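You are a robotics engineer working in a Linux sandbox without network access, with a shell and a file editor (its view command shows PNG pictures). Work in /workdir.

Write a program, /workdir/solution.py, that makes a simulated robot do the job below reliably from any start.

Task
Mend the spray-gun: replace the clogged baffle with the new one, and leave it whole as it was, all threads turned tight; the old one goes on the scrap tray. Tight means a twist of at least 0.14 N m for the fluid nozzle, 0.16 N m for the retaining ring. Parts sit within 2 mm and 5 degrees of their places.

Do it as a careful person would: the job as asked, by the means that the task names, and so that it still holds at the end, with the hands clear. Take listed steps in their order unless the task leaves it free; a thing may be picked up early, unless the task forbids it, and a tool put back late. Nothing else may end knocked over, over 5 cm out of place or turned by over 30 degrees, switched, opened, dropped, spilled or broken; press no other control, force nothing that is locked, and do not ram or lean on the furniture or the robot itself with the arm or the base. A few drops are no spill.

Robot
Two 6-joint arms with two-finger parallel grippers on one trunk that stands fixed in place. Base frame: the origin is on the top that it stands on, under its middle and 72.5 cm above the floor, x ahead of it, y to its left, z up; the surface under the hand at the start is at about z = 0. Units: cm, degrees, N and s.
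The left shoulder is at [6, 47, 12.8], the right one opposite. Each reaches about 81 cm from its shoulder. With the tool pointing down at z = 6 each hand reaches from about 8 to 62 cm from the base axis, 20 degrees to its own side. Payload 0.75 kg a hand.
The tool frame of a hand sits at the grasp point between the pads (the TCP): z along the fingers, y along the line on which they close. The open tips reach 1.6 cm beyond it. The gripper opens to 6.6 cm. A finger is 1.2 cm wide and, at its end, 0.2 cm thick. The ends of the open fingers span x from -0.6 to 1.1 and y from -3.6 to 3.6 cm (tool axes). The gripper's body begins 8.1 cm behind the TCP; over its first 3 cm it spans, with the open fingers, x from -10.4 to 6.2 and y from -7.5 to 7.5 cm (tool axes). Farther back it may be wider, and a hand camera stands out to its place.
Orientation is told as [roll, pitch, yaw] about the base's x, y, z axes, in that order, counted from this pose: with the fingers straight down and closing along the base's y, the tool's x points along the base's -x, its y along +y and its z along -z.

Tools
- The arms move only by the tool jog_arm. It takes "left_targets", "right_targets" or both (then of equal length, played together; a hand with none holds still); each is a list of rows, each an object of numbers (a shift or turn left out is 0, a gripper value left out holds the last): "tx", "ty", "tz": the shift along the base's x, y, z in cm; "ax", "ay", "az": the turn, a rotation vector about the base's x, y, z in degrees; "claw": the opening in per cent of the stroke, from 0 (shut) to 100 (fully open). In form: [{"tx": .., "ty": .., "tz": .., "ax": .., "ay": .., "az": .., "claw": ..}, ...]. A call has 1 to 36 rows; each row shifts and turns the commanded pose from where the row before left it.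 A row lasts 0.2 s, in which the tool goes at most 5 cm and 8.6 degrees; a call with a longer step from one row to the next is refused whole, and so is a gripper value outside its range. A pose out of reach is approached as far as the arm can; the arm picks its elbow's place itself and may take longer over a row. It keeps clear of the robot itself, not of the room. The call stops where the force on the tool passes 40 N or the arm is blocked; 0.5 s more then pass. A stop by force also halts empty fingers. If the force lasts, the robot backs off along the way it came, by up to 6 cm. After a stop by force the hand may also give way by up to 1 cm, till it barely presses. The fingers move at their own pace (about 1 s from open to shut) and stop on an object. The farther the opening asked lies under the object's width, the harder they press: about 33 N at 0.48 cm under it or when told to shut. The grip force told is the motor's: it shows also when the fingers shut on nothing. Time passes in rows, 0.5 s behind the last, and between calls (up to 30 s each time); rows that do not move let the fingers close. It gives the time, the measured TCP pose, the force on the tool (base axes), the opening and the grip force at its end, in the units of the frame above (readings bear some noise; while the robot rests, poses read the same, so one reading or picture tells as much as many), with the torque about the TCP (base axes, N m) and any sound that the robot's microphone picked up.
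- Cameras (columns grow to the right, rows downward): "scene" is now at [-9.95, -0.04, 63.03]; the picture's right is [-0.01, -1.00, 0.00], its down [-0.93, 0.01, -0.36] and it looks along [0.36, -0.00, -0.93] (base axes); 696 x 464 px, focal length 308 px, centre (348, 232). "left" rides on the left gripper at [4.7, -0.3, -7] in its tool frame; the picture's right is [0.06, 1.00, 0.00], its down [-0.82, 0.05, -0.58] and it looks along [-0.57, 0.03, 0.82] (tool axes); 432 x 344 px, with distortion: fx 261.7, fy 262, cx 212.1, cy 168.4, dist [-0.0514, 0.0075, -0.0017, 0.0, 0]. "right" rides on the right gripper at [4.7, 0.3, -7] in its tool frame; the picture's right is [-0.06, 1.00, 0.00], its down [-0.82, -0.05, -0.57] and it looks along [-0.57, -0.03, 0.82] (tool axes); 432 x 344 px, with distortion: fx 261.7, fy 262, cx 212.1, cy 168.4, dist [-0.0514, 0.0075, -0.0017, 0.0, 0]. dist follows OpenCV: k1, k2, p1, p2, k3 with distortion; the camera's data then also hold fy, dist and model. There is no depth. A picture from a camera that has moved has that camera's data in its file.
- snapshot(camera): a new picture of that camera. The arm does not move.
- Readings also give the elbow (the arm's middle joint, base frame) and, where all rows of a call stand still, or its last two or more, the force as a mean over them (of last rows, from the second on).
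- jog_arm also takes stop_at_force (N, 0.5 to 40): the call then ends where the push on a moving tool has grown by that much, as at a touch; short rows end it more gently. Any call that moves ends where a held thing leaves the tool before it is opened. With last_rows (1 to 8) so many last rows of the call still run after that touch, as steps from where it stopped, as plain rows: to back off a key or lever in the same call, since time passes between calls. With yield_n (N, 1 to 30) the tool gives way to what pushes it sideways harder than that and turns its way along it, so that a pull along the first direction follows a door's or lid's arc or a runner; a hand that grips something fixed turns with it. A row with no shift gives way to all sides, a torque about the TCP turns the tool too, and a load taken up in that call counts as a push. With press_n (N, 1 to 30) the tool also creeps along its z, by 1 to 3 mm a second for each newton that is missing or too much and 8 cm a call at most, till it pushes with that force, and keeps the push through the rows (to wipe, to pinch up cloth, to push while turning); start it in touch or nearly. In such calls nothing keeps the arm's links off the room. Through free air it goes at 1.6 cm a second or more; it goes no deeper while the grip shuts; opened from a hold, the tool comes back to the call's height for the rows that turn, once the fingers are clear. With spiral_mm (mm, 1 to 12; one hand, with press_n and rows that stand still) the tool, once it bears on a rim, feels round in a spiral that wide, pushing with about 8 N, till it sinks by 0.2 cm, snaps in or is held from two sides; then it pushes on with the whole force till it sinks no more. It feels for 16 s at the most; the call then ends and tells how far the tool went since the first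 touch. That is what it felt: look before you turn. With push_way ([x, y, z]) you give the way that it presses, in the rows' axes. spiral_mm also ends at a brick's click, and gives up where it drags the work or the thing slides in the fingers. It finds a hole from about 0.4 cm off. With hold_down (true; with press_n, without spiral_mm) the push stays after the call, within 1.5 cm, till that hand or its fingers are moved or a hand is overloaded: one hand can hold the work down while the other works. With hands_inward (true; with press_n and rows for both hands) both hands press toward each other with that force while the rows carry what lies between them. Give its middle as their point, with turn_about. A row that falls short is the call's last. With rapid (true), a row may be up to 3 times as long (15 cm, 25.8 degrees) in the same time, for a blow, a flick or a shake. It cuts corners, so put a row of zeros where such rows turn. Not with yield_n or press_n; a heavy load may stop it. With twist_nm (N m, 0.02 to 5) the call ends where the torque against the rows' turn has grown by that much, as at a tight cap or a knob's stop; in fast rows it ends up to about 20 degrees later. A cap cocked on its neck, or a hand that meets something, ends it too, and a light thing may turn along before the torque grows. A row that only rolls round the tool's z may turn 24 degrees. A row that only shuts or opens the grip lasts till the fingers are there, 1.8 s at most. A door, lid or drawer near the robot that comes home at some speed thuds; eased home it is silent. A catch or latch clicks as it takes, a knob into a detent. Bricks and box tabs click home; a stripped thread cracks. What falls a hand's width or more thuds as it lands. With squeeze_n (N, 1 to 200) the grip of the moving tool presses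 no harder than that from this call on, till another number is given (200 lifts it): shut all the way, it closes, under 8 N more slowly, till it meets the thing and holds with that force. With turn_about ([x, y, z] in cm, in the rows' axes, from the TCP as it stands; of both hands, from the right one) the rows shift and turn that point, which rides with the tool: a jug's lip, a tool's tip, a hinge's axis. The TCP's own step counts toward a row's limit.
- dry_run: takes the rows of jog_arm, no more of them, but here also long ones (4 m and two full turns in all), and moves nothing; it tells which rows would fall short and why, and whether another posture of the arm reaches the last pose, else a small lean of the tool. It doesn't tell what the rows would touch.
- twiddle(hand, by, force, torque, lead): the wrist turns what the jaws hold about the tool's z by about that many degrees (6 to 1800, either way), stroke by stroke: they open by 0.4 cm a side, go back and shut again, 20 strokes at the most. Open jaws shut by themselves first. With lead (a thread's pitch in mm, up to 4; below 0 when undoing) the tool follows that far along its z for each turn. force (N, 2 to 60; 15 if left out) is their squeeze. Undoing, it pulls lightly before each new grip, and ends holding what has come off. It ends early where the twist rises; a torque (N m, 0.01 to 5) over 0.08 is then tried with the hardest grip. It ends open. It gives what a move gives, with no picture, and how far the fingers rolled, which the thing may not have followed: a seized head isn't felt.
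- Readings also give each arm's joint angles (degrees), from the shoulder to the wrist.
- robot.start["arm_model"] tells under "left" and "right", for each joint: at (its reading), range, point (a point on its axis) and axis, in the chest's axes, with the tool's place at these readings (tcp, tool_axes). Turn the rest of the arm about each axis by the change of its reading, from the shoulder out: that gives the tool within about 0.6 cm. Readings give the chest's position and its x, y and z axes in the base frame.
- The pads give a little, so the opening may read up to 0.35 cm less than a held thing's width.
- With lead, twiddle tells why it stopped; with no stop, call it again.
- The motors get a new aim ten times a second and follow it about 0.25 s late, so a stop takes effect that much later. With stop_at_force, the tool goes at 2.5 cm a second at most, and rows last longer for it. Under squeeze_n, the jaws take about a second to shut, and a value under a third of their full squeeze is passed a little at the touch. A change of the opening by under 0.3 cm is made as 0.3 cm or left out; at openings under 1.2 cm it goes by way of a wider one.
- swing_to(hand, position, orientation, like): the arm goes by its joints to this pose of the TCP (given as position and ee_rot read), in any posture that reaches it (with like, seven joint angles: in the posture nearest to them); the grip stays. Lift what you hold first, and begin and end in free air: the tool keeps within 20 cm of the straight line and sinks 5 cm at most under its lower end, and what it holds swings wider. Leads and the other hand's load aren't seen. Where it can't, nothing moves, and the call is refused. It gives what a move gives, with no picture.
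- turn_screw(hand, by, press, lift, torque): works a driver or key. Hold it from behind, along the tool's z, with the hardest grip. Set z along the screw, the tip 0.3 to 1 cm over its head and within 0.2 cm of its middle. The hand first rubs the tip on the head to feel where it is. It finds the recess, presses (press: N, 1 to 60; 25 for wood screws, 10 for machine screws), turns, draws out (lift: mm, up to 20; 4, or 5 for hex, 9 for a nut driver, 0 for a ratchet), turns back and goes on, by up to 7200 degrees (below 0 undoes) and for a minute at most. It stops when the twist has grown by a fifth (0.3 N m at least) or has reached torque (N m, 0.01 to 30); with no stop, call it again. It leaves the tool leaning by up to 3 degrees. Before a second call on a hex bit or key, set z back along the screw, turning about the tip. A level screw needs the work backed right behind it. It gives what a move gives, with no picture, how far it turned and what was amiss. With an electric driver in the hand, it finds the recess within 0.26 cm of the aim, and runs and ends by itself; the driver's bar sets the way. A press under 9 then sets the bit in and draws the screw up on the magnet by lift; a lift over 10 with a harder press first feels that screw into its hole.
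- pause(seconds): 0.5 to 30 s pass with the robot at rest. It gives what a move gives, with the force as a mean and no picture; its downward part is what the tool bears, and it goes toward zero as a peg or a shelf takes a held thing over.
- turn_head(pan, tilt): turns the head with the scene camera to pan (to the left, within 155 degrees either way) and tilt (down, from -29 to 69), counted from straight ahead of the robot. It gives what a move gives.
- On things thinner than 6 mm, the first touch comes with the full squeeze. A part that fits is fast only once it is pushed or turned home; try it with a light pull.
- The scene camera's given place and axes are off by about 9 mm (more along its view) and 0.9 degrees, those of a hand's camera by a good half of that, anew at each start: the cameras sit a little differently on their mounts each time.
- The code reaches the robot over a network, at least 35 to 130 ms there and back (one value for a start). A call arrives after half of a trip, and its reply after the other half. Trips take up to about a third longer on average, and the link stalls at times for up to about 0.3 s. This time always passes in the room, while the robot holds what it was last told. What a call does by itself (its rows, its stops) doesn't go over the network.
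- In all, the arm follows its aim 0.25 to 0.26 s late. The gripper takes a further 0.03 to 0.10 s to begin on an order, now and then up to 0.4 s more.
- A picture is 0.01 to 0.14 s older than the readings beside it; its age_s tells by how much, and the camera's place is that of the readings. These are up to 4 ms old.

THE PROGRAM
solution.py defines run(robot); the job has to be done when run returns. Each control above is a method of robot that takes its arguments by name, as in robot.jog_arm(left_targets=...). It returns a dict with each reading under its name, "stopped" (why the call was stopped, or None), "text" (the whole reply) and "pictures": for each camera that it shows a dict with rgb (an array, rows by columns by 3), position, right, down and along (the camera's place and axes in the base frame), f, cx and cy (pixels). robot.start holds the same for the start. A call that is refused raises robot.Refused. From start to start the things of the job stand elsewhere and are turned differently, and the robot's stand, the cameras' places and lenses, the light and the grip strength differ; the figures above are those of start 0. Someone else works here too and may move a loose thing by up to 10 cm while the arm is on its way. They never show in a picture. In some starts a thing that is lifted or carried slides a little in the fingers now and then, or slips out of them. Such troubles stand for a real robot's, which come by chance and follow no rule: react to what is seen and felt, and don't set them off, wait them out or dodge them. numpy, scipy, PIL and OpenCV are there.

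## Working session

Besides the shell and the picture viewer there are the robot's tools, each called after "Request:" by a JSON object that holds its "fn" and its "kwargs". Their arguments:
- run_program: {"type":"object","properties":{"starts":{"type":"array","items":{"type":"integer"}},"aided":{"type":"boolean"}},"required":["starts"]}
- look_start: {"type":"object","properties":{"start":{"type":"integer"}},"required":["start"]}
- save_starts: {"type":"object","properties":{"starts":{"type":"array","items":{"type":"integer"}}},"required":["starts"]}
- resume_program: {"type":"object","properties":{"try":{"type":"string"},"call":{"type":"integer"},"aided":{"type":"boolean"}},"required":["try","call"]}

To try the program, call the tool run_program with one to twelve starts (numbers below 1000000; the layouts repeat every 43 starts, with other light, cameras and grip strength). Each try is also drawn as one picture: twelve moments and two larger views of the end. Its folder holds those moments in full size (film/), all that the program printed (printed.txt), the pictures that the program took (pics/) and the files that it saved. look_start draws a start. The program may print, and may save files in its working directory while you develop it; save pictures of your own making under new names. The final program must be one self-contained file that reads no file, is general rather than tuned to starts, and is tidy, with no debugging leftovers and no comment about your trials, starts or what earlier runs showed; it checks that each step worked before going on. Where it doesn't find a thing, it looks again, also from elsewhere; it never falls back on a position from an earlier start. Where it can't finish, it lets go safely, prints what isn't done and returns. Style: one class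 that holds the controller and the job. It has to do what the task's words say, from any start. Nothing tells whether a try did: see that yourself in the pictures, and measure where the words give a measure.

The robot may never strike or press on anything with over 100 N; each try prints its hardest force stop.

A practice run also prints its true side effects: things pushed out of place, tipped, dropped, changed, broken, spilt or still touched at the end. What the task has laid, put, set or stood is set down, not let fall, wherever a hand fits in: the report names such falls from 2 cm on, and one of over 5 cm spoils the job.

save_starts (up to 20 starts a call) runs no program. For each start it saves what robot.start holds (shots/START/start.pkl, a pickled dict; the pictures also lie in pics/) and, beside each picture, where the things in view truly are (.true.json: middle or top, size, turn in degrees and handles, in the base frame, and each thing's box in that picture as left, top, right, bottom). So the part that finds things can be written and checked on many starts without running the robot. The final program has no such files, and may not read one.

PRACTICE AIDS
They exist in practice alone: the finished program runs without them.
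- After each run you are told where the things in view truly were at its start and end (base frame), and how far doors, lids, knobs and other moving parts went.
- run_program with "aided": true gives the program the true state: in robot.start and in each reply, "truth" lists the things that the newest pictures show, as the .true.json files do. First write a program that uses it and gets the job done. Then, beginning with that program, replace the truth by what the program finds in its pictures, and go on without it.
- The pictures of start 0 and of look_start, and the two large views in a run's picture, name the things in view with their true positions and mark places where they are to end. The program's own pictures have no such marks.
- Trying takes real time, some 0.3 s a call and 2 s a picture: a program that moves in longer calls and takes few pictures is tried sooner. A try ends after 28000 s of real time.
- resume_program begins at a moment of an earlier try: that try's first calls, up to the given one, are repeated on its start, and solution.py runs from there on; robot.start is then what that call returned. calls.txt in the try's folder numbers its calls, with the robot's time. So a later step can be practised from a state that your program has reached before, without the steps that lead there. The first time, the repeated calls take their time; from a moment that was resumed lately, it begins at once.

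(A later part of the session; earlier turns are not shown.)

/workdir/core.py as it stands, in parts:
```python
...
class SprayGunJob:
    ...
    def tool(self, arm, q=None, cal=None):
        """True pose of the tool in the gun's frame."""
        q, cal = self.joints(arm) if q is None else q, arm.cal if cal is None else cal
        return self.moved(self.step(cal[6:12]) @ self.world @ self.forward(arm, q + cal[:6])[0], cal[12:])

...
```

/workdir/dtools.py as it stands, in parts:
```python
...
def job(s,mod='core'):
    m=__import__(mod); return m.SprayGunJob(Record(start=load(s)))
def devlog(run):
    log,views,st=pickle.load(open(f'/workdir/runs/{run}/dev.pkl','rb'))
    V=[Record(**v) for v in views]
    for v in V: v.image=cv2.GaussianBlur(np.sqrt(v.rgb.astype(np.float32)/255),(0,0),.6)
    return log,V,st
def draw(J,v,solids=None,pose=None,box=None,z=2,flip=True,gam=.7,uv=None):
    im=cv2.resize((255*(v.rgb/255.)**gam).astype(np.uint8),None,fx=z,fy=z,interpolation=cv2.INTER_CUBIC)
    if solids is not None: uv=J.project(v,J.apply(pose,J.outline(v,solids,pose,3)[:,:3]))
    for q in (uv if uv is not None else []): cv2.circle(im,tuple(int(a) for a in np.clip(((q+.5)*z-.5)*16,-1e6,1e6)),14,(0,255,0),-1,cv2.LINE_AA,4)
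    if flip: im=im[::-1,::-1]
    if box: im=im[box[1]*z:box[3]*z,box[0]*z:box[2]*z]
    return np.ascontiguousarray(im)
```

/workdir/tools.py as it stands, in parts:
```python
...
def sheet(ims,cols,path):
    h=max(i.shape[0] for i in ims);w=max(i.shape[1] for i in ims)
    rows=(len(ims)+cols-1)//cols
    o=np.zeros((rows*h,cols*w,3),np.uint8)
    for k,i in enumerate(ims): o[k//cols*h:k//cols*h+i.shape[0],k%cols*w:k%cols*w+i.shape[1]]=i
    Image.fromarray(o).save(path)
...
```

```bash
cd /workdir && cat dev.py m0.py e1.py dtools.py tools.py
```

```text
import pickle
np.set_printoptions(precision=2, suppress=True, linewidth=220)
class Dev(SprayGunJob):
    log = None
    def call(self, name, **k):
        if self.log is None: self.log = []; self.views = []
        o = super().call(name, **k)
        self.log.append((name, k, {a: b for a, b in o.items() if a != 'pictures'}))
        if o.get('truth'): self.tr = {t['name']: t for t in o['truth']}
        extra = {a: b for a, b in o.items() if not a.startswith(('left', 'right', 'chest', 'head', 'text', 'truth', 'pictures', 'time')) and b}
        if extra: print('   !', len(self.log), name, extra)
        return o
    def look(self, arm):
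        v = super().look(arm); self.views.append(v)
        v.arm = arm.name; v.n = len(self.log); v.gap = self.opening(arm); v.tool = self.tool(arm, v.q); v.mount = arm.mount; v.truth = getattr(self, 'tr', None)
        return v
    def show(self, arm, tag=''):
        o = self.now; h = arm.name; T = self.tool(arm); R = T[:3, :3]
        print(len(self.log), tag, 't', o['time_s'], 'p', T[:3, 3], 'zax', np.degrees(R[:2, 2]), 'yaw %.1f' % np.degrees(np.arctan2(-R[1, 0], -R[0, 0])), 'F', o[h + '_ft_force'], 'Tz', o[h + '_torque'][2], 'gap', o[h + '_finger_gap'], o[h + '_grasp_force'])
    def truth(self, *names):
        for n in names:
            t = self.tr.get(n)
            if t: print('      ', n, t['centre'], 'yaw', t['yaw'], 'tilt', t['tilt'], t['foot_top_z'])
    def save(self):
        pickle.dump((self.log, [{k: v for k, v in vars(w).items() if k != 'image'} for w in self.views],
                     {k: v for k, v in vars(self).items() if k in ('world', 'left', 'right')}), open('dev.pkl', 'wb'))
def gun0(J):
    L, B = J.lathe, J.box
    S = [(B((-5, 5), (-13.5, 4.4), (0, .8)), GREY)]
    S += [(L((.49, .95), at=(x, y), n=12), LIGHT) for x in (-3.8, 3.8) for y in (3.15, -12.3)]
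    S += [(X, None) for X in (B((-3.2, 3.2), (-11.5, -5), (.7, 6)), B((-1.5, 1.5), (-16, 0), (3, 8)), B((-1, 1), (0, 6), (5, 9)), B((-3.5, 0), (-1, 1), (4, 6.5)), L((1.7, 3), (2, 11)))]
    S += [(L((2.3, 10.8), (2.41, 11.6), (2.41, 14.2), (2.25, 14.65)), None), (L((1.53, 14.6), (1.53, 15.9)), None), (L((1.53, 15.9)), LIGHT), (L((.48, 15.9)), DARK)]
    S += [(B((-.4, .4), (s * .8, s * 1.4), (15.9, 16.8)), None) for s in (-1, 1)]
    return S
def run(robot):
    J = Dev(robot); A = J.left; U = J.upright
    g = [t['centre'] for t in robot.start['truth'] if t['name'] == 'air cap'][0]
    J.world = J.rigid((-g[0] + .5, -g[1] - .4, 0))
    def survey(z):
        J.go(A, U((0, 0, z + 5), -90)); J.look(A)
        J.go(A, U((-3, 0, z + 5), 0)); J.look(A)
        J.go(A, U((-7, 1, z + 4), 0, 20), U((-7, 1, z - 2), -10, 35)); J.look(A)
        J.go(A, U((-5, 5, z + 4), -45), U((0, 7, z + 4), -90), U((0, 6.5, z), -90, 20)); J.look(A)
        J.go(A, U((0, 5, z + 5), -90), U((0, 0, z + 5), -90))
    def unscrew(z, d):
        for k in range(12):
            J.go(A, U((0, 0, z), -100), gap=d + 1.2, within=.07); J.show(A, 'ready')
            J.grip(A, 0); J.show(A, 'grip')
            J.follow(A, [U((0, 0, z + .1 + .4 * i / 24), -100 + 7.5 * i) for i in range(1, 25)], learn=False); J.show(A, 'turned')
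            z1 = J.tool(A)[2, 3]
            J.go(A, U((0, 0, z + 1.2), 80), learn=False); J.show(A, 'pulled'); J.look(A); J.truth('retaining ring' if d > 4 else 'fluid nozzle')
            if J.tool(A)[2, 3] > z + .7: 
                J.go(A, U((0, 0, 22), 80), pace=.6); J.go(A, U((0, 0, 22), -10), U((0, 0, 22), -90)); return
            J.go(A, U((0, 0, z), 80), learn=False)
            J.grip(A, d + 1.2); z += .1 if d > 4 else .06
            J.go(A, U((0, 0, z), -10), U((0, 0, z), -100))
    def park(p, z):
        J.look(A)
        J.go(A, U((0, 9, 22), -90), U((*p, 12), -90), U((*p, z + 1.5), -90)); J.look(A)
        J.go(A, U((*p, z - .8), -90), pace=.3, learn=False); J.show(A, 'down'); J.look(A); J.truth(*J.tr)
        J.go(A, U((*p, J.tool(A)[2, 3]), -90), learn=False)
        J.grip(A, 6.6); J.go(A, U((*p, z + 3), -90)); J.look(A); J.go(A, U((*p, z + 8), -90)); J.look(A); J.go(A, U((0, 9, 22), -90))
    def take(z, d):
        J.go(A, U((0, 0, 20), -90), gap=d + 1.5); J.look(A); J.go(A, U((0, 0, z), -90), pace=1, within=.07); J.look(A); J.grip(A, 0); J.show(A, 'take'); J.look(A)
        J.go(A, U((0, 0, z + 3.5), -90), pace=.4); J.show(A, 'lift'); J.look(A); J.go(A, U((0, 0, 22), -90))
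    try:
        J.go(J.right, U((5, -45, 30), 0))
        J.go(A, U((3, 16, 32), -90), U((-3, 19, 16), -90))
        print(J.calibrate_mount(A), J.calibrate_mount(A))
        J.go(A, U((0, 10, 23), -90))
        for p, y in (((0, 4, 22), -90), ((0, 3, 20), -90), ((-4, 0, 23), 0), ((0, -5, 21), 80), ((0, 2, 20), -90)):
            if y != J.__dict__.get('y', -90): J.go(A, U((0, 0, 23), -5))
            J.y = y
            J.go(A, U(p, y)); P, sc = J.sight(A, J.look(A), gun0(J), np.eye(4), tries=30); print(sc, A.cal)
        unscrew(13.3, 4.8); park((-6, 20), 2)
        survey(17)
        take(16.1, 3.4); park((1, 20), 2.3)
        survey(16)
        J.go(A, U((0, 0, 19), -100)); unscrew(15.7, 2.2); park((8, 20), 1.9)
        survey(15)
        take(14.75, 3.1); park((-3, 14), 1.75)
        survey(15)
        take(13.65, 3.4); park((4, 14), 1.85)
        survey(15)
        J.go(A, U((-9, 1, 19), 0, 20), U((-12, 1, 9), -10, 35)); J.look(A); J.go(A, U((-12, 1, 20), -10, 20))
    finally: J.save()
import pickle,sys,numpy as np,cv2
from types import SimpleNamespace as Record
from tools import load,truth,sheet,zoom,Image
from numpy.linalg import inv,norm
np.set_printoptions(precision=2,suppress=True,linewidth=220)
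def job(s,mod='core'):
    m=__import__(mod); return m.SprayGunJob(Record(start=load(s)))
def devlog(run):
    log,views,st=pickle.load(open(f'/workdir/runs/{run}/dev.pkl','rb'))
    V=[Record(**v) for v in views]
    for v in V: v.image=cv2.GaussianBlur(np.sqrt(v.rgb.astype(np.float32)/255),(0,0),.6)
    return log,V,st
def draw(J,v,solids=None,pose=None,box=None,z=2,flip=True,gam=.7,uv=None):
    im=cv2.resize((255*(v.rgb/255.)**gam).astype(np.uint8),None,fx=z,fy=z,interpolation=cv2.INTER_CUBIC)
    if solids is not None: uv=J.project(v,J.apply(pose,J.outline(v,solids,pose,3)[:,:3]))
    for q in (uv if uv is not None else []): cv2.circle(im,tuple(int(a) for a in np.clip(((q+.5)*z-.5)*16,-1e6,1e6)),14,(0,255,0),-1,cv2.LINE_AA,4)
    if flip: im=im[::-1,::-1]
    if box: im=im[box[1]*z:box[3]*z,box[0]*z:box[2]*z]
    return np.ascontiguousarray(im)
import pickle,json,numpy as np,cv2
from PIL import Image
def load(s): return pickle.load(open(f'/workdir/shots/{s}/start.pkl','rb'))
def truth(s): return {t['name']:t for t in json.load(open(f'/workdir/shots/{s}/pics/000_scene.true.json'))['things']}
def sheet(ims,cols,path):
    h=max(i.shape[0] for i in ims);w=max(i.shape[1] for i in ims)
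    rows=(len(ims)+cols-1)//cols
    o=np.zeros((rows*h,cols*w,3),np.uint8)
    for k,i in enumerate(ims): o[k//cols*h:k//cols*h+i.shape[0],k%cols*w:k%cols*w+i.shape[1]]=i
    Image.fromarray(o).save(path)
def zoom(im,box,z): 
    return cv2.resize(im[box[1]:box[3],box[0]:box[2]],None,fx=z,fy=z,interpolation=cv2.INTER_CUBIC)
def log(run): return pickle.load(open(f'/workdir/runs/{run}/log.pkl','rb'))
def pics(run,cam=None):
    return [p for n,k,o in log(run) if n=='snapshot' for c,p in o['pictures'].items() if cam in(None,c)]
```

View /workdir/start0/pics/000_scene.png

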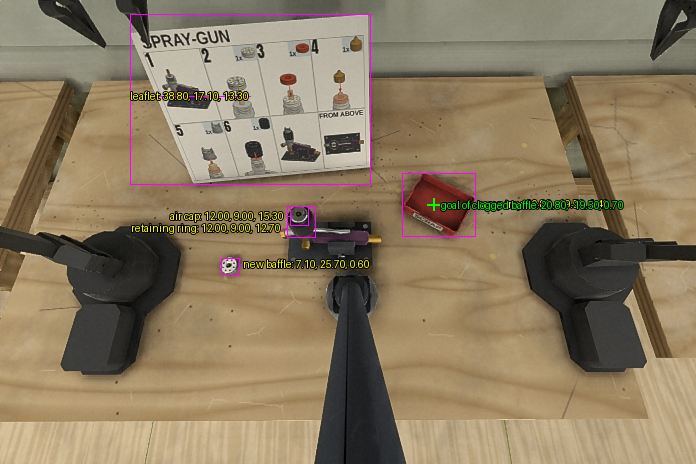

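```bash
cd /workdir && ls runs runs/009_start12 && head -c 9000 runs/009_start12/printed.txt | grep -v '!' | head -80; python -c "
from dtools import *
log,V,st=devlog('009_start12')
print(len(log),len(V))
print(log[5][2]['text'])
for i,v in enumerate(V): print(i,v.n,v.tool[:3,3],v.gap)
"
```

```text
runs:
002_start1
003_start0
004_start0
005_start0
006_start0
007_start0
007_start1
007_start12
007_start4
008_start0
008_start1
008_start12
008_start4
009_start12

runs/009_start12:
calls.txt
dev.pkl
film
film.png
pics
printed.txt
solution.py
(np.float64(0.9822271405229506), array([ 0.39, -0.38, -0.26,  0.35,  0.53,  0.68])) (np.float64(0.9894421136357757), array([ 0.  ,  0.01, -0.  ,  0.14,  0.12,  0.09]))
0.7492565746293393 [ 0.01 -0.05  0.04 -1.71  1.54  0.27 -0.13  0.01  0.02  0.03 -0.01  0.09 -0.    0.    0.02  0.09 -0.03  0.  ]
0.7479088362030295 [ 0.08 -0.11  0.05 -1.69  1.51  0.68 -0.12  0.07  0.02  0.03  0.   -0.27 -0.    0.    0.03  0.09 -0.01  0.  ]
0.687176901678487 [ 0.09 -0.17  0.1  -1.46  1.18  0.8  -0.09  0.24  0.01  0.09  0.03 -0.41  0.    0.01 -0.01  0.07  0.25 -0.06]
0.651378898170887 [ 0.22 -0.07 -0.03 -1.67  1.08  1.48 -0.19  0.32  0.01  0.07  0.07 -0.86 -0.01  0.01  0.   -0.12  0.09  0.03]
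0.7483807418979087 [ 0.24 -0.05 -0.07 -1.8   1.23  1.63 -0.19  0.26  0.02  0.08  0.08 -1.    0.   -0.01  0.03  0.1   0.17 -0.03]
21 ready t 30.4 p [ 0.01  0.04 13.29] zax [-0.15 -0.08] yaw -100.1 F [0.3, -1.3, 3.4] Tz -0.04 gap 6.0 0.1
22 grip t 31.9 p [ 0.14  0.01 13.28] zax [ 0.48 -0.  ] yaw -100.2 F [1.8, 0.0, 5.8] Tz -0.1 gap 4.58 33.3
23 turned t 37.4 p [ 0.07 -0.09 13.38] zax [1.48 0.71] yaw 80.3 F [6.6, -6.8, -24.9] Tz -0.04 gap 4.58 32.6
24 pulled t 38.2 p [ 0.07 -0.07 13.41] zax [1.49 1.22] yaw 80.5 F [5.7, -8.9, -32.7] Tz -0.05 gap 4.56 32.1
       retaining ring [27.0, 9.0, 12.8] yaw 93.0 tilt 0 [10.9, 14.8]
30 ready t 47.4 p [-0.   -0.06 13.34] zax [-0.12  0.02] yaw -100.0 F [0.9, -2.2, -0.6] Tz 0.02 gap 5.96 0.0
31 grip t 48.9 p [ 0.14  0.02 13.35] zax [ 0.07 -0.02] yaw -100.0 F [2.5, -3.8, -0.3] Tz -0.03 gap 4.54 33.1
32 turned t 54.3 p [ 0.07 -0.1  13.55] zax [1.69 0.76] yaw 79.7 F [2.8, -1.7, -21.5] Tz -0.01 gap 4.54 32.7
33 pulled t 55.1 p [ 0.08 -0.1  13.58] zax [1.39 1.24] yaw 79.8 F [3.5, -2.7, -28.4] Tz -0.05 gap 4.54 32.7
       retaining ring [27.0, 9.0, 12.9] yaw -85.0 tilt 0 [11.0, 14.9]
44 ready t 68.6 p [-0.04  0.01 13.48] zax [-0.01  0.1 ] yaw -100.2 F [1.4, -1.6, -2.8] Tz -0.01 gap 6.04 0.1
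45 grip t 70.1 p [ 0.14  0.17 13.5 ] zax [0.04 0.3 ] yaw -99.9 F [4.3, -3.4, -1.4] Tz -0.01 gap 4.54 32.7
46 turned t 75.5 p [ 0.04 -0.22 13.73] zax [1.91 0.31] yaw 79.9 F [5.9, -6.7, -24.8] Tz -0.07 gap 4.56 33.3
47 pulled t 76.3 p [ 0.07 -0.09 13.98] zax [1.71 0.77] yaw 80.2 F [5.5, -7.0, -30.7] Tz 0.02 gap 4.58 32.8
       retaining ring [27.0, 9.0, 13.0] yaw 97.0 tilt 0 [11.1, 15.0]
58 ready t 90.2 p [-0.   -0.02 13.62] zax [-0.13  0.02] yaw -100.2 F [1.4, -2.0, -1.8] Tz 0.04 gap 5.96 0.0
59 grip t 92.1 p [ 0.09 -0.16 13.9 ] zax [ 0.44 -0.71] yaw -100.2 F [4.4, -7.4, 0.1] Tz 0.01 gap 4.54 33.1
60 turned t 97.5 p [ 0.13  0.08 14.08] zax [1.81 0.34] yaw 80.0 F [2.3, -2.2, -19.5] Tz -0.04 gap 4.54 32.5
61 pulled t 98.3 p [ 0.14  0.06 14.09] zax [1.31 1.37] yaw 80.4 F [-4.6, 6.4, -7.1] Tz 0.07 gap 4.54 32.8
       retaining ring [27.0, 9.0, 13.1] yaw -83.0 tilt 0 [11.2, 15.1]
74 ready t 112.9 p [-0.06  0.1  13.48] zax [0.01 0.6 ] yaw -99.9 F [-3.4, 6.2, -2.1] Tz -0.01 gap 5.96 0.1
75 grip t 114.4 p [ 0.14  0.1  13.5 ] zax [0.08 0.49] yaw -99.9 F [-3.3, 6.1, -0.3] Tz 0.0 gap 4.54 33.7
76 turned t 119.8 p [ 0.07 -0.17 13.69] zax [1.67 0.24] yaw 79.3 F [3.7, -5.2, -28.4] Tz -0.06 gap 4.54 33.4
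77 pulled t 120.6 p [ 0.08 -0.04 13.94] zax [1.28 0.75] yaw 79.7 F [2.9, -5.6, -33.1] Tz 0.02 gap 4.56 33.0
       retaining ring [27.0, 9.0, 13.2] yaw 96.0 tilt 0 [11.3, 15.2]
89 ready t 134.9 p [-0.03  0.01 13.83] zax [0.1  0.08] yaw -100.1 F [-0.8, 0.4, 1.2] Tz -0.02 gap 6.04 0.2
90 grip t 136.6 p [ 0.13  0.07 13.8 ] zax [ 0.17 -0.04] yaw -100.0 F [1.3, -1.5, 3.5] Tz -0.02 gap 4.54 32.3
91 turned t 142.2 p [-0.02  0.01 14.34] zax [1.79 0.65] yaw 80.0 F [2.3, -2.5, -4.3] Tz 0.01 gap 4.54 32.7
92 pulled t 142.9 p [-0.    0.06 14.73] zax [1.73 0.87] yaw 80.1 F [2.6, -2.9, -6.0] Tz 0.0 gap 4.54 33.3
       retaining ring [26.9, 9.2, 14.1] yaw -83.0 tilt 1 [12.2, 16.1]
99 down t 159.1 p [-5.95 20.    2.28] zax [ 0.58 -1.29] yaw -90.1 F [-5.1, 9.1, 35.8] Tz -0.05 gap 4.54 33.2
       new baffle [30.0, 23.5, 0.6] yaw 52.0 tilt 0 [0.0, 1.2]
       air cap [27.0, 9.1, 15.3] yaw -91.0 tilt 0 [13.8, 16.8]
       retaining ring [20.7, 29.0, 1.9] yaw 105.0 tilt 0 [0.0, 3.9]
       scrap tray [32.1, -15.6, 1.4] yaw -40.0 tilt 0 [0.0, 2.8]
       leaflet [62.0, 15.2, 13.3] yaw -93.0 tilt 0 [0.0, 26.5]
121 take t 182.5 p [ 0.06 -0.   15.85] zax [ 0.05 -0.09] yaw -90.1 F [1.4, -2.0, 4.6] Tz 0.01 gap 3.29 32.8
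123 lift t 185.5 p [-0.02  0.11 19.48] zax [-0.02  0.22] yaw -89.9 F [0.2, 0.6, -3.5] Tz -0.05 gap 2.81 33.0
129 down t 192.9 p [ 0.9  20.04  2.17] zax [ 0.31 -0.23] yaw -90.2 F [-1.0, 3.7, 26.2] Tz -0.08 gap 2.81 33.1
       new baffle [30.0, 23.5, 0.6] yaw 52.0 tilt 0 [0.0, 1.2]
       air cap [27.5, 29.0, 1.5] yaw -75.0 tilt 0 [0.0, 3.0]
       retaining ring [20.4, 29.2, 1.9] yaw 105.0 tilt 0 [0.0, 3.9]
       scrap tray [32.1, -15.6, 1.4] yaw -40.0 tilt 0 [0.0, 2.8]
       leaflet [62.0, 15.2, 13.3] yaw -93.0 tilt 0 [0.0, 26.5]
156 ready t 221.7 p [-0.12 -0.05 15.63] zax [-0.08  0.13] yaw -100.1 F [-3.5, 5.4, -2.3] Tz 0.0 gap 3.4 0.0
157 grip t 222.9 p [ 0.12 -0.1  15.58] zax [ 0.07 -0.1 ] yaw -100.1 F [-3.7, 6.2, -0.2] Tz -0.05 gap 2.06 33.3
158 turned t 228.3 p [ 0.1   0.09 15.78] zax [1.64 0.9 ] yaw 80.1 F [2.5, 0.4, -15.0] Tz -0.04 gap 1.98 33.5
159 pulled t 229.1 p [ 0.11  0.12 15.81] zax [1.46 1.04] yaw 80.2 F [-1.3, 0.6, -31.4] Tz -0.02 gap 1.96 33.7
       fluid nozzle [27.0, 9.0, 14.9] yaw 101.0 tilt 0 [13.9, 16.0]
168 ready t 241.0 p [ 0.01  0.03 15.83] zax [ 0.16 -0.22] yaw -99.9 F [3.9, -7.5, 0.2] Tz 0.0 gap 3.36 0.1
169 grip t 242.1 p [ 0.15  0.14 15.81] zax [ 0.3  -0.05] yaw -99.6 F [6.6, -10.0, -0.2] Tz 0.04 gap 1.95 33.5
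170 turned t 247.6 p [ 0.06 -0.14 16.05] zax [2.1  0.18] yaw 79.8 F [5.4, -7.4, -19.3] Tz -0.04 gap 1.95 33.3
171 pulled t 248.3 p [ 0.09  0.06 16.53] zax [1.82 0.76] yaw 80.2 F [2.5, -2.9, -23.0] Tz -0.01 gap 1.95 33.4
       fluid nozzle [27.0, 9.0, 15.0] yaw -77.0 tilt 0 [13.9, 16.0]
178 down t 262.6 p [ 7.79 20.1   1.76] zax [0.33 0.1 ] yaw -89.8 F [-2.9, 1.1, 21.2] Tz -0.07 gap 0.0 25.5
       new baffle [30.0, 23.5, 0.6] yaw 52.0 tilt 0 [0.0, 1.2]
       air cap [27.4, 29.0, 1.5] yaw -74.0 tilt 0 [0.0, 3.0]
       retaining ring [20.2, 29.3, 1.9] yaw 106.0 tilt 0 [0.0, 3.9]
       scrap tray [32.1, -15.6, 1.4] yaw -40.0 tilt 0 [0.0, 2.8]
       leaflet [62.0, 15.2, 13.3] yaw -93.0 tilt 0 [0.0, 26.5]
208 take t 293.7 p [ 0.06 -0.12 14.59] zax [ 0.23 -0.2 ] yaw -90.3 F [0.4, 0.1, 3.4] Tz -0.02 gap 3.27 33.2
210 lift t 296.5 p [ 0.12  0.4  16.82] zax [-0.5   1.43] yaw -89.8 F [0.8, 3.3, -25.4] Tz -0.02 gap 1.93 32.8
216 down t 304.1 p [-3.12 13.98  1.77] zax [ 0.13 -0.27] yaw -90.1 F [-3.9, 8.5, 33.7] Tz -0.07 gap 0.0 25.8
       new baffle [30.0, 23.5, 0.6] yaw 52.0 tilt 0 [0.0, 1.2]
       air cap [27.4, 29.0, 1.5] yaw -74.0 tilt 0 [0.0, 3.0]
       retaining ring [20.2, 29.3, 1.9] yaw 106.0 tilt 0 [0.0, 3.9]
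       scrap tray [32.1, -15.6, 1.4] yaw -40.0 tilt 0 [0.0, 2.8]
       leaflet [62.0, 15.2, 13.3] yaw -93.0 tilt 0 [0.0, 26.5]
241 take t 330.7 p [ 0.07 -0.03 13.66] zax [ 0.23 -0.21] yaw -90.0 F [1.1, -2.0, 0.4] Tz 0.02 gap 3.19 33.0
243 lift t 333.5 p [ 0.08  0.42 15.57] zax [-0.7   1.83] yaw -89.8 F [0.1, 3.2, -29.6] Tz 0.04 gap 2.9 33.1
249 down t 341.8 p [ 4.48 13.63  3.03] zax [ 1.88 -1.89] yaw -89.8 F [1.5, -0.4, 3.1] Tz -0.01 gap 0.0 26.3
       new baffle [30.7, 22.7, 0.6] yaw 53.0 tilt 0 [0.0, 1.2]
       air cap [27.4, 29.0, 1.5] yaw -74.0 tilt 0 [0.0, 3.0]
       retaining ring [20.2, 29.3, 1.9] yaw 106.0 tilt 0 [0.0, 3.9]
269 73
time_s: 9.7
left_position: [26.43, 13.41, 21.87]
left_ee_rot: [-0.4, 0.3, -90.2]
left_ft_force: [-3.6, 6.6, -5.1]
left_torque: [-0.12, 0.0, -0.02]
left_finger_gap: 6.6
left_grasp_force: 0.0
left_joint angles: [58.6, 6.9, 0.0, 83.2, 0.2, 90.5, -31.6]
left_elbow: [10.91, 38.9, 41.89]
right_position: [31.49, -35.39, 29.56]
right_ee_rot: [-0.3, 0.3, 0.0]
right_ft_force: [-1.7, -1.0, -1.3]
right_torque: [0.0, 0.09, -0.01]
right_finger_gap: 6.6
right_grasp_force: 0.1
right_joint angles: [24.6, -13.5, 0.0, 91.6, -0.2, 102.3, 24.6]
right_elbow: [4.92, -47.51, 43.4]
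left joints allow a turn about the tool's z of: [140.0, -200.0]
chest position: [0.02, -0.0, 12.8]
chest axes: [[1.0, 0.0, 0.0], [0.0, 1.0, 0.0], [0.0, 0.0, 1.0]]
head pan, tilt: [-6.9, 51.0]
0 3 [-3.28 19.07 16.57] 6.6
1 4 [-3.28 19.07 16.55] 6.6
2 7 [-0.2   3.93 21.86] 6.6
3 9 [-0.19  2.78 20.22] 6.6
4 12 [-3.78 -0.3  23.05] 6.6
5 15 [ 0.09 -4.81 20.7 ] 6.6
6 18 [-0.23  1.88 19.96] 6.6
7 25 [ 0.05  0.05 13.42] 4.56
8 34 [ 0.06  0.02 13.57] 4.54
9 48 [ 0.04 -0.   13.99] 4.58
10 62 [ 0.11  0.18 14.09] 4.54
11 78 [ 0.06  0.09 13.98] 4.56
12 93 [-0.02  0.16 14.75] 4.54
13 96 [ 0.02 -0.05 21.97] 4.54
14 98 [-6.16 20.29  3.94] 4.54
15 100 [-6.08 19.97  2.28] 4.54
16 104 [-6.19 19.92  5.48] 6.6
17 106 [-6.08 20.02 10.15] 6.6
18 109 [-0.34 -0.34 21.62] 6.6
19 111 [-2.94 -0.62 21.71] 6.6
20 113 [-7.08  1.11 15.1 ] 6.6
21 115 [-0.03  6.5  17.35] 6.6
22 118 [-0.08 -0.33 19.98] 4.9
23 120 [-0.1  -0.05 16.05] 4.9
24 122 [-0.11 -0.04 15.86] 3.29
25 124 [-0.17  0.08 19.49] 2.81
26 126 [-0.31  0.03 21.87] 2.81
27 128 [ 0.94 20.19  4.51] 2.81
28 130 [ 0.75 19.99  2.17] 2.81
29 134 [ 0.71 20.05  5.75] 6.6
30 136 [ 0.81 19.98 10.44] 6.6
31 139 [-0.2  -0.18 20.64] 6.6
32 141 [-2.86 -0.55 20.75] 6.6
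33 143 [-7.3   1.21 14.47] 6.6
34 145 [ 0.11  6.57 16.57] 6.6
35 160 [ 0.08  0.25 15.78] 1.96
36 172 [ 0.05  0.21 16.55] 1.95
37 175 [ 0.13  0.01 21.6 ] 0.0
38 177 [ 7.54 19.93  3.76] 0.0
39 179 [ 7.65 20.06  1.75] 0.0
40 183 [ 7.4  20.34  4.48] 6.58
41 185 [ 8.06 19.92  9.78] 6.58
42 188 [-0.14 -0.17 20.02] 6.58
43 190 [-2.88 -0.31 19.77] 6.58
44 192 [-7.41  1.06 13.42] 6.58
45 194 [-0.25  6.78 15.14] 6.58
46 197 [ 0.01 -0.37 19.8 ] 4.58
47 207 [-0.16 -0.11 14.66] 4.58
48 209 [-0.09 -0.16 14.58] 3.27
49 211 [ 0.02  0.35 16.84] 1.93
50 213 [-0.28  0.08 19.05] 0.0
51 215 [-3.1  14.17  3.55] 0.0
52 217 [-3.27 13.93  1.76] 0.0
53 221 [-3.39 14.07  4.98] 6.6
54 223 [-3.04 13.95  9.93] 6.6
55 226 [-0.18 -0.22 19.64] 6.6
56 228 [-2.87 -0.39 19.81] 6.6
57 230 [-7.17  1.56 12.86] 6.6
58 232 [ 0.25  6.31 15.68] 6.6
59 235 [-0.06 -0.09 19.8 ] 4.9
60 240 [-0.1  -0.06 13.64] 4.9
61 242 [-0.06 -0.06 13.68] 3.19
62 244 [-0.06  0.39 15.57] 2.9
63 246 [-0.38 -0.17 21.78] 0.0
64 248 [ 3.68 14.33  3.62] 0.0
65 250 [ 4.32 13.58  3.01] 0.0
66 254 [ 3.57 14.07  4.41] 6.6
67 256 [ 3.8  13.93  9.93] 6.6
68 259 [ 0.04 -0.1  19.81] 6.6
69 261 [-2.85 -0.22 20.06] 6.6
70 263 [-7.2   1.14 12.92] 6.6
71 265 [ 0.09  6.63 15.36] 6.6
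72 268 [-12.05   0.68   9.41] 6.6
```

```bash
cd /workdir && python -c "
from dtools import *
J=job(12)
log,V,st=devlog('009_start12')
sheet([draw(J,V[i],z=1) for i in (2,4,13,14,16,17,18,20,21,23,25,27,29,31,33,34)],4,'tmp/a.png')
"
```

```text
(no output)
```

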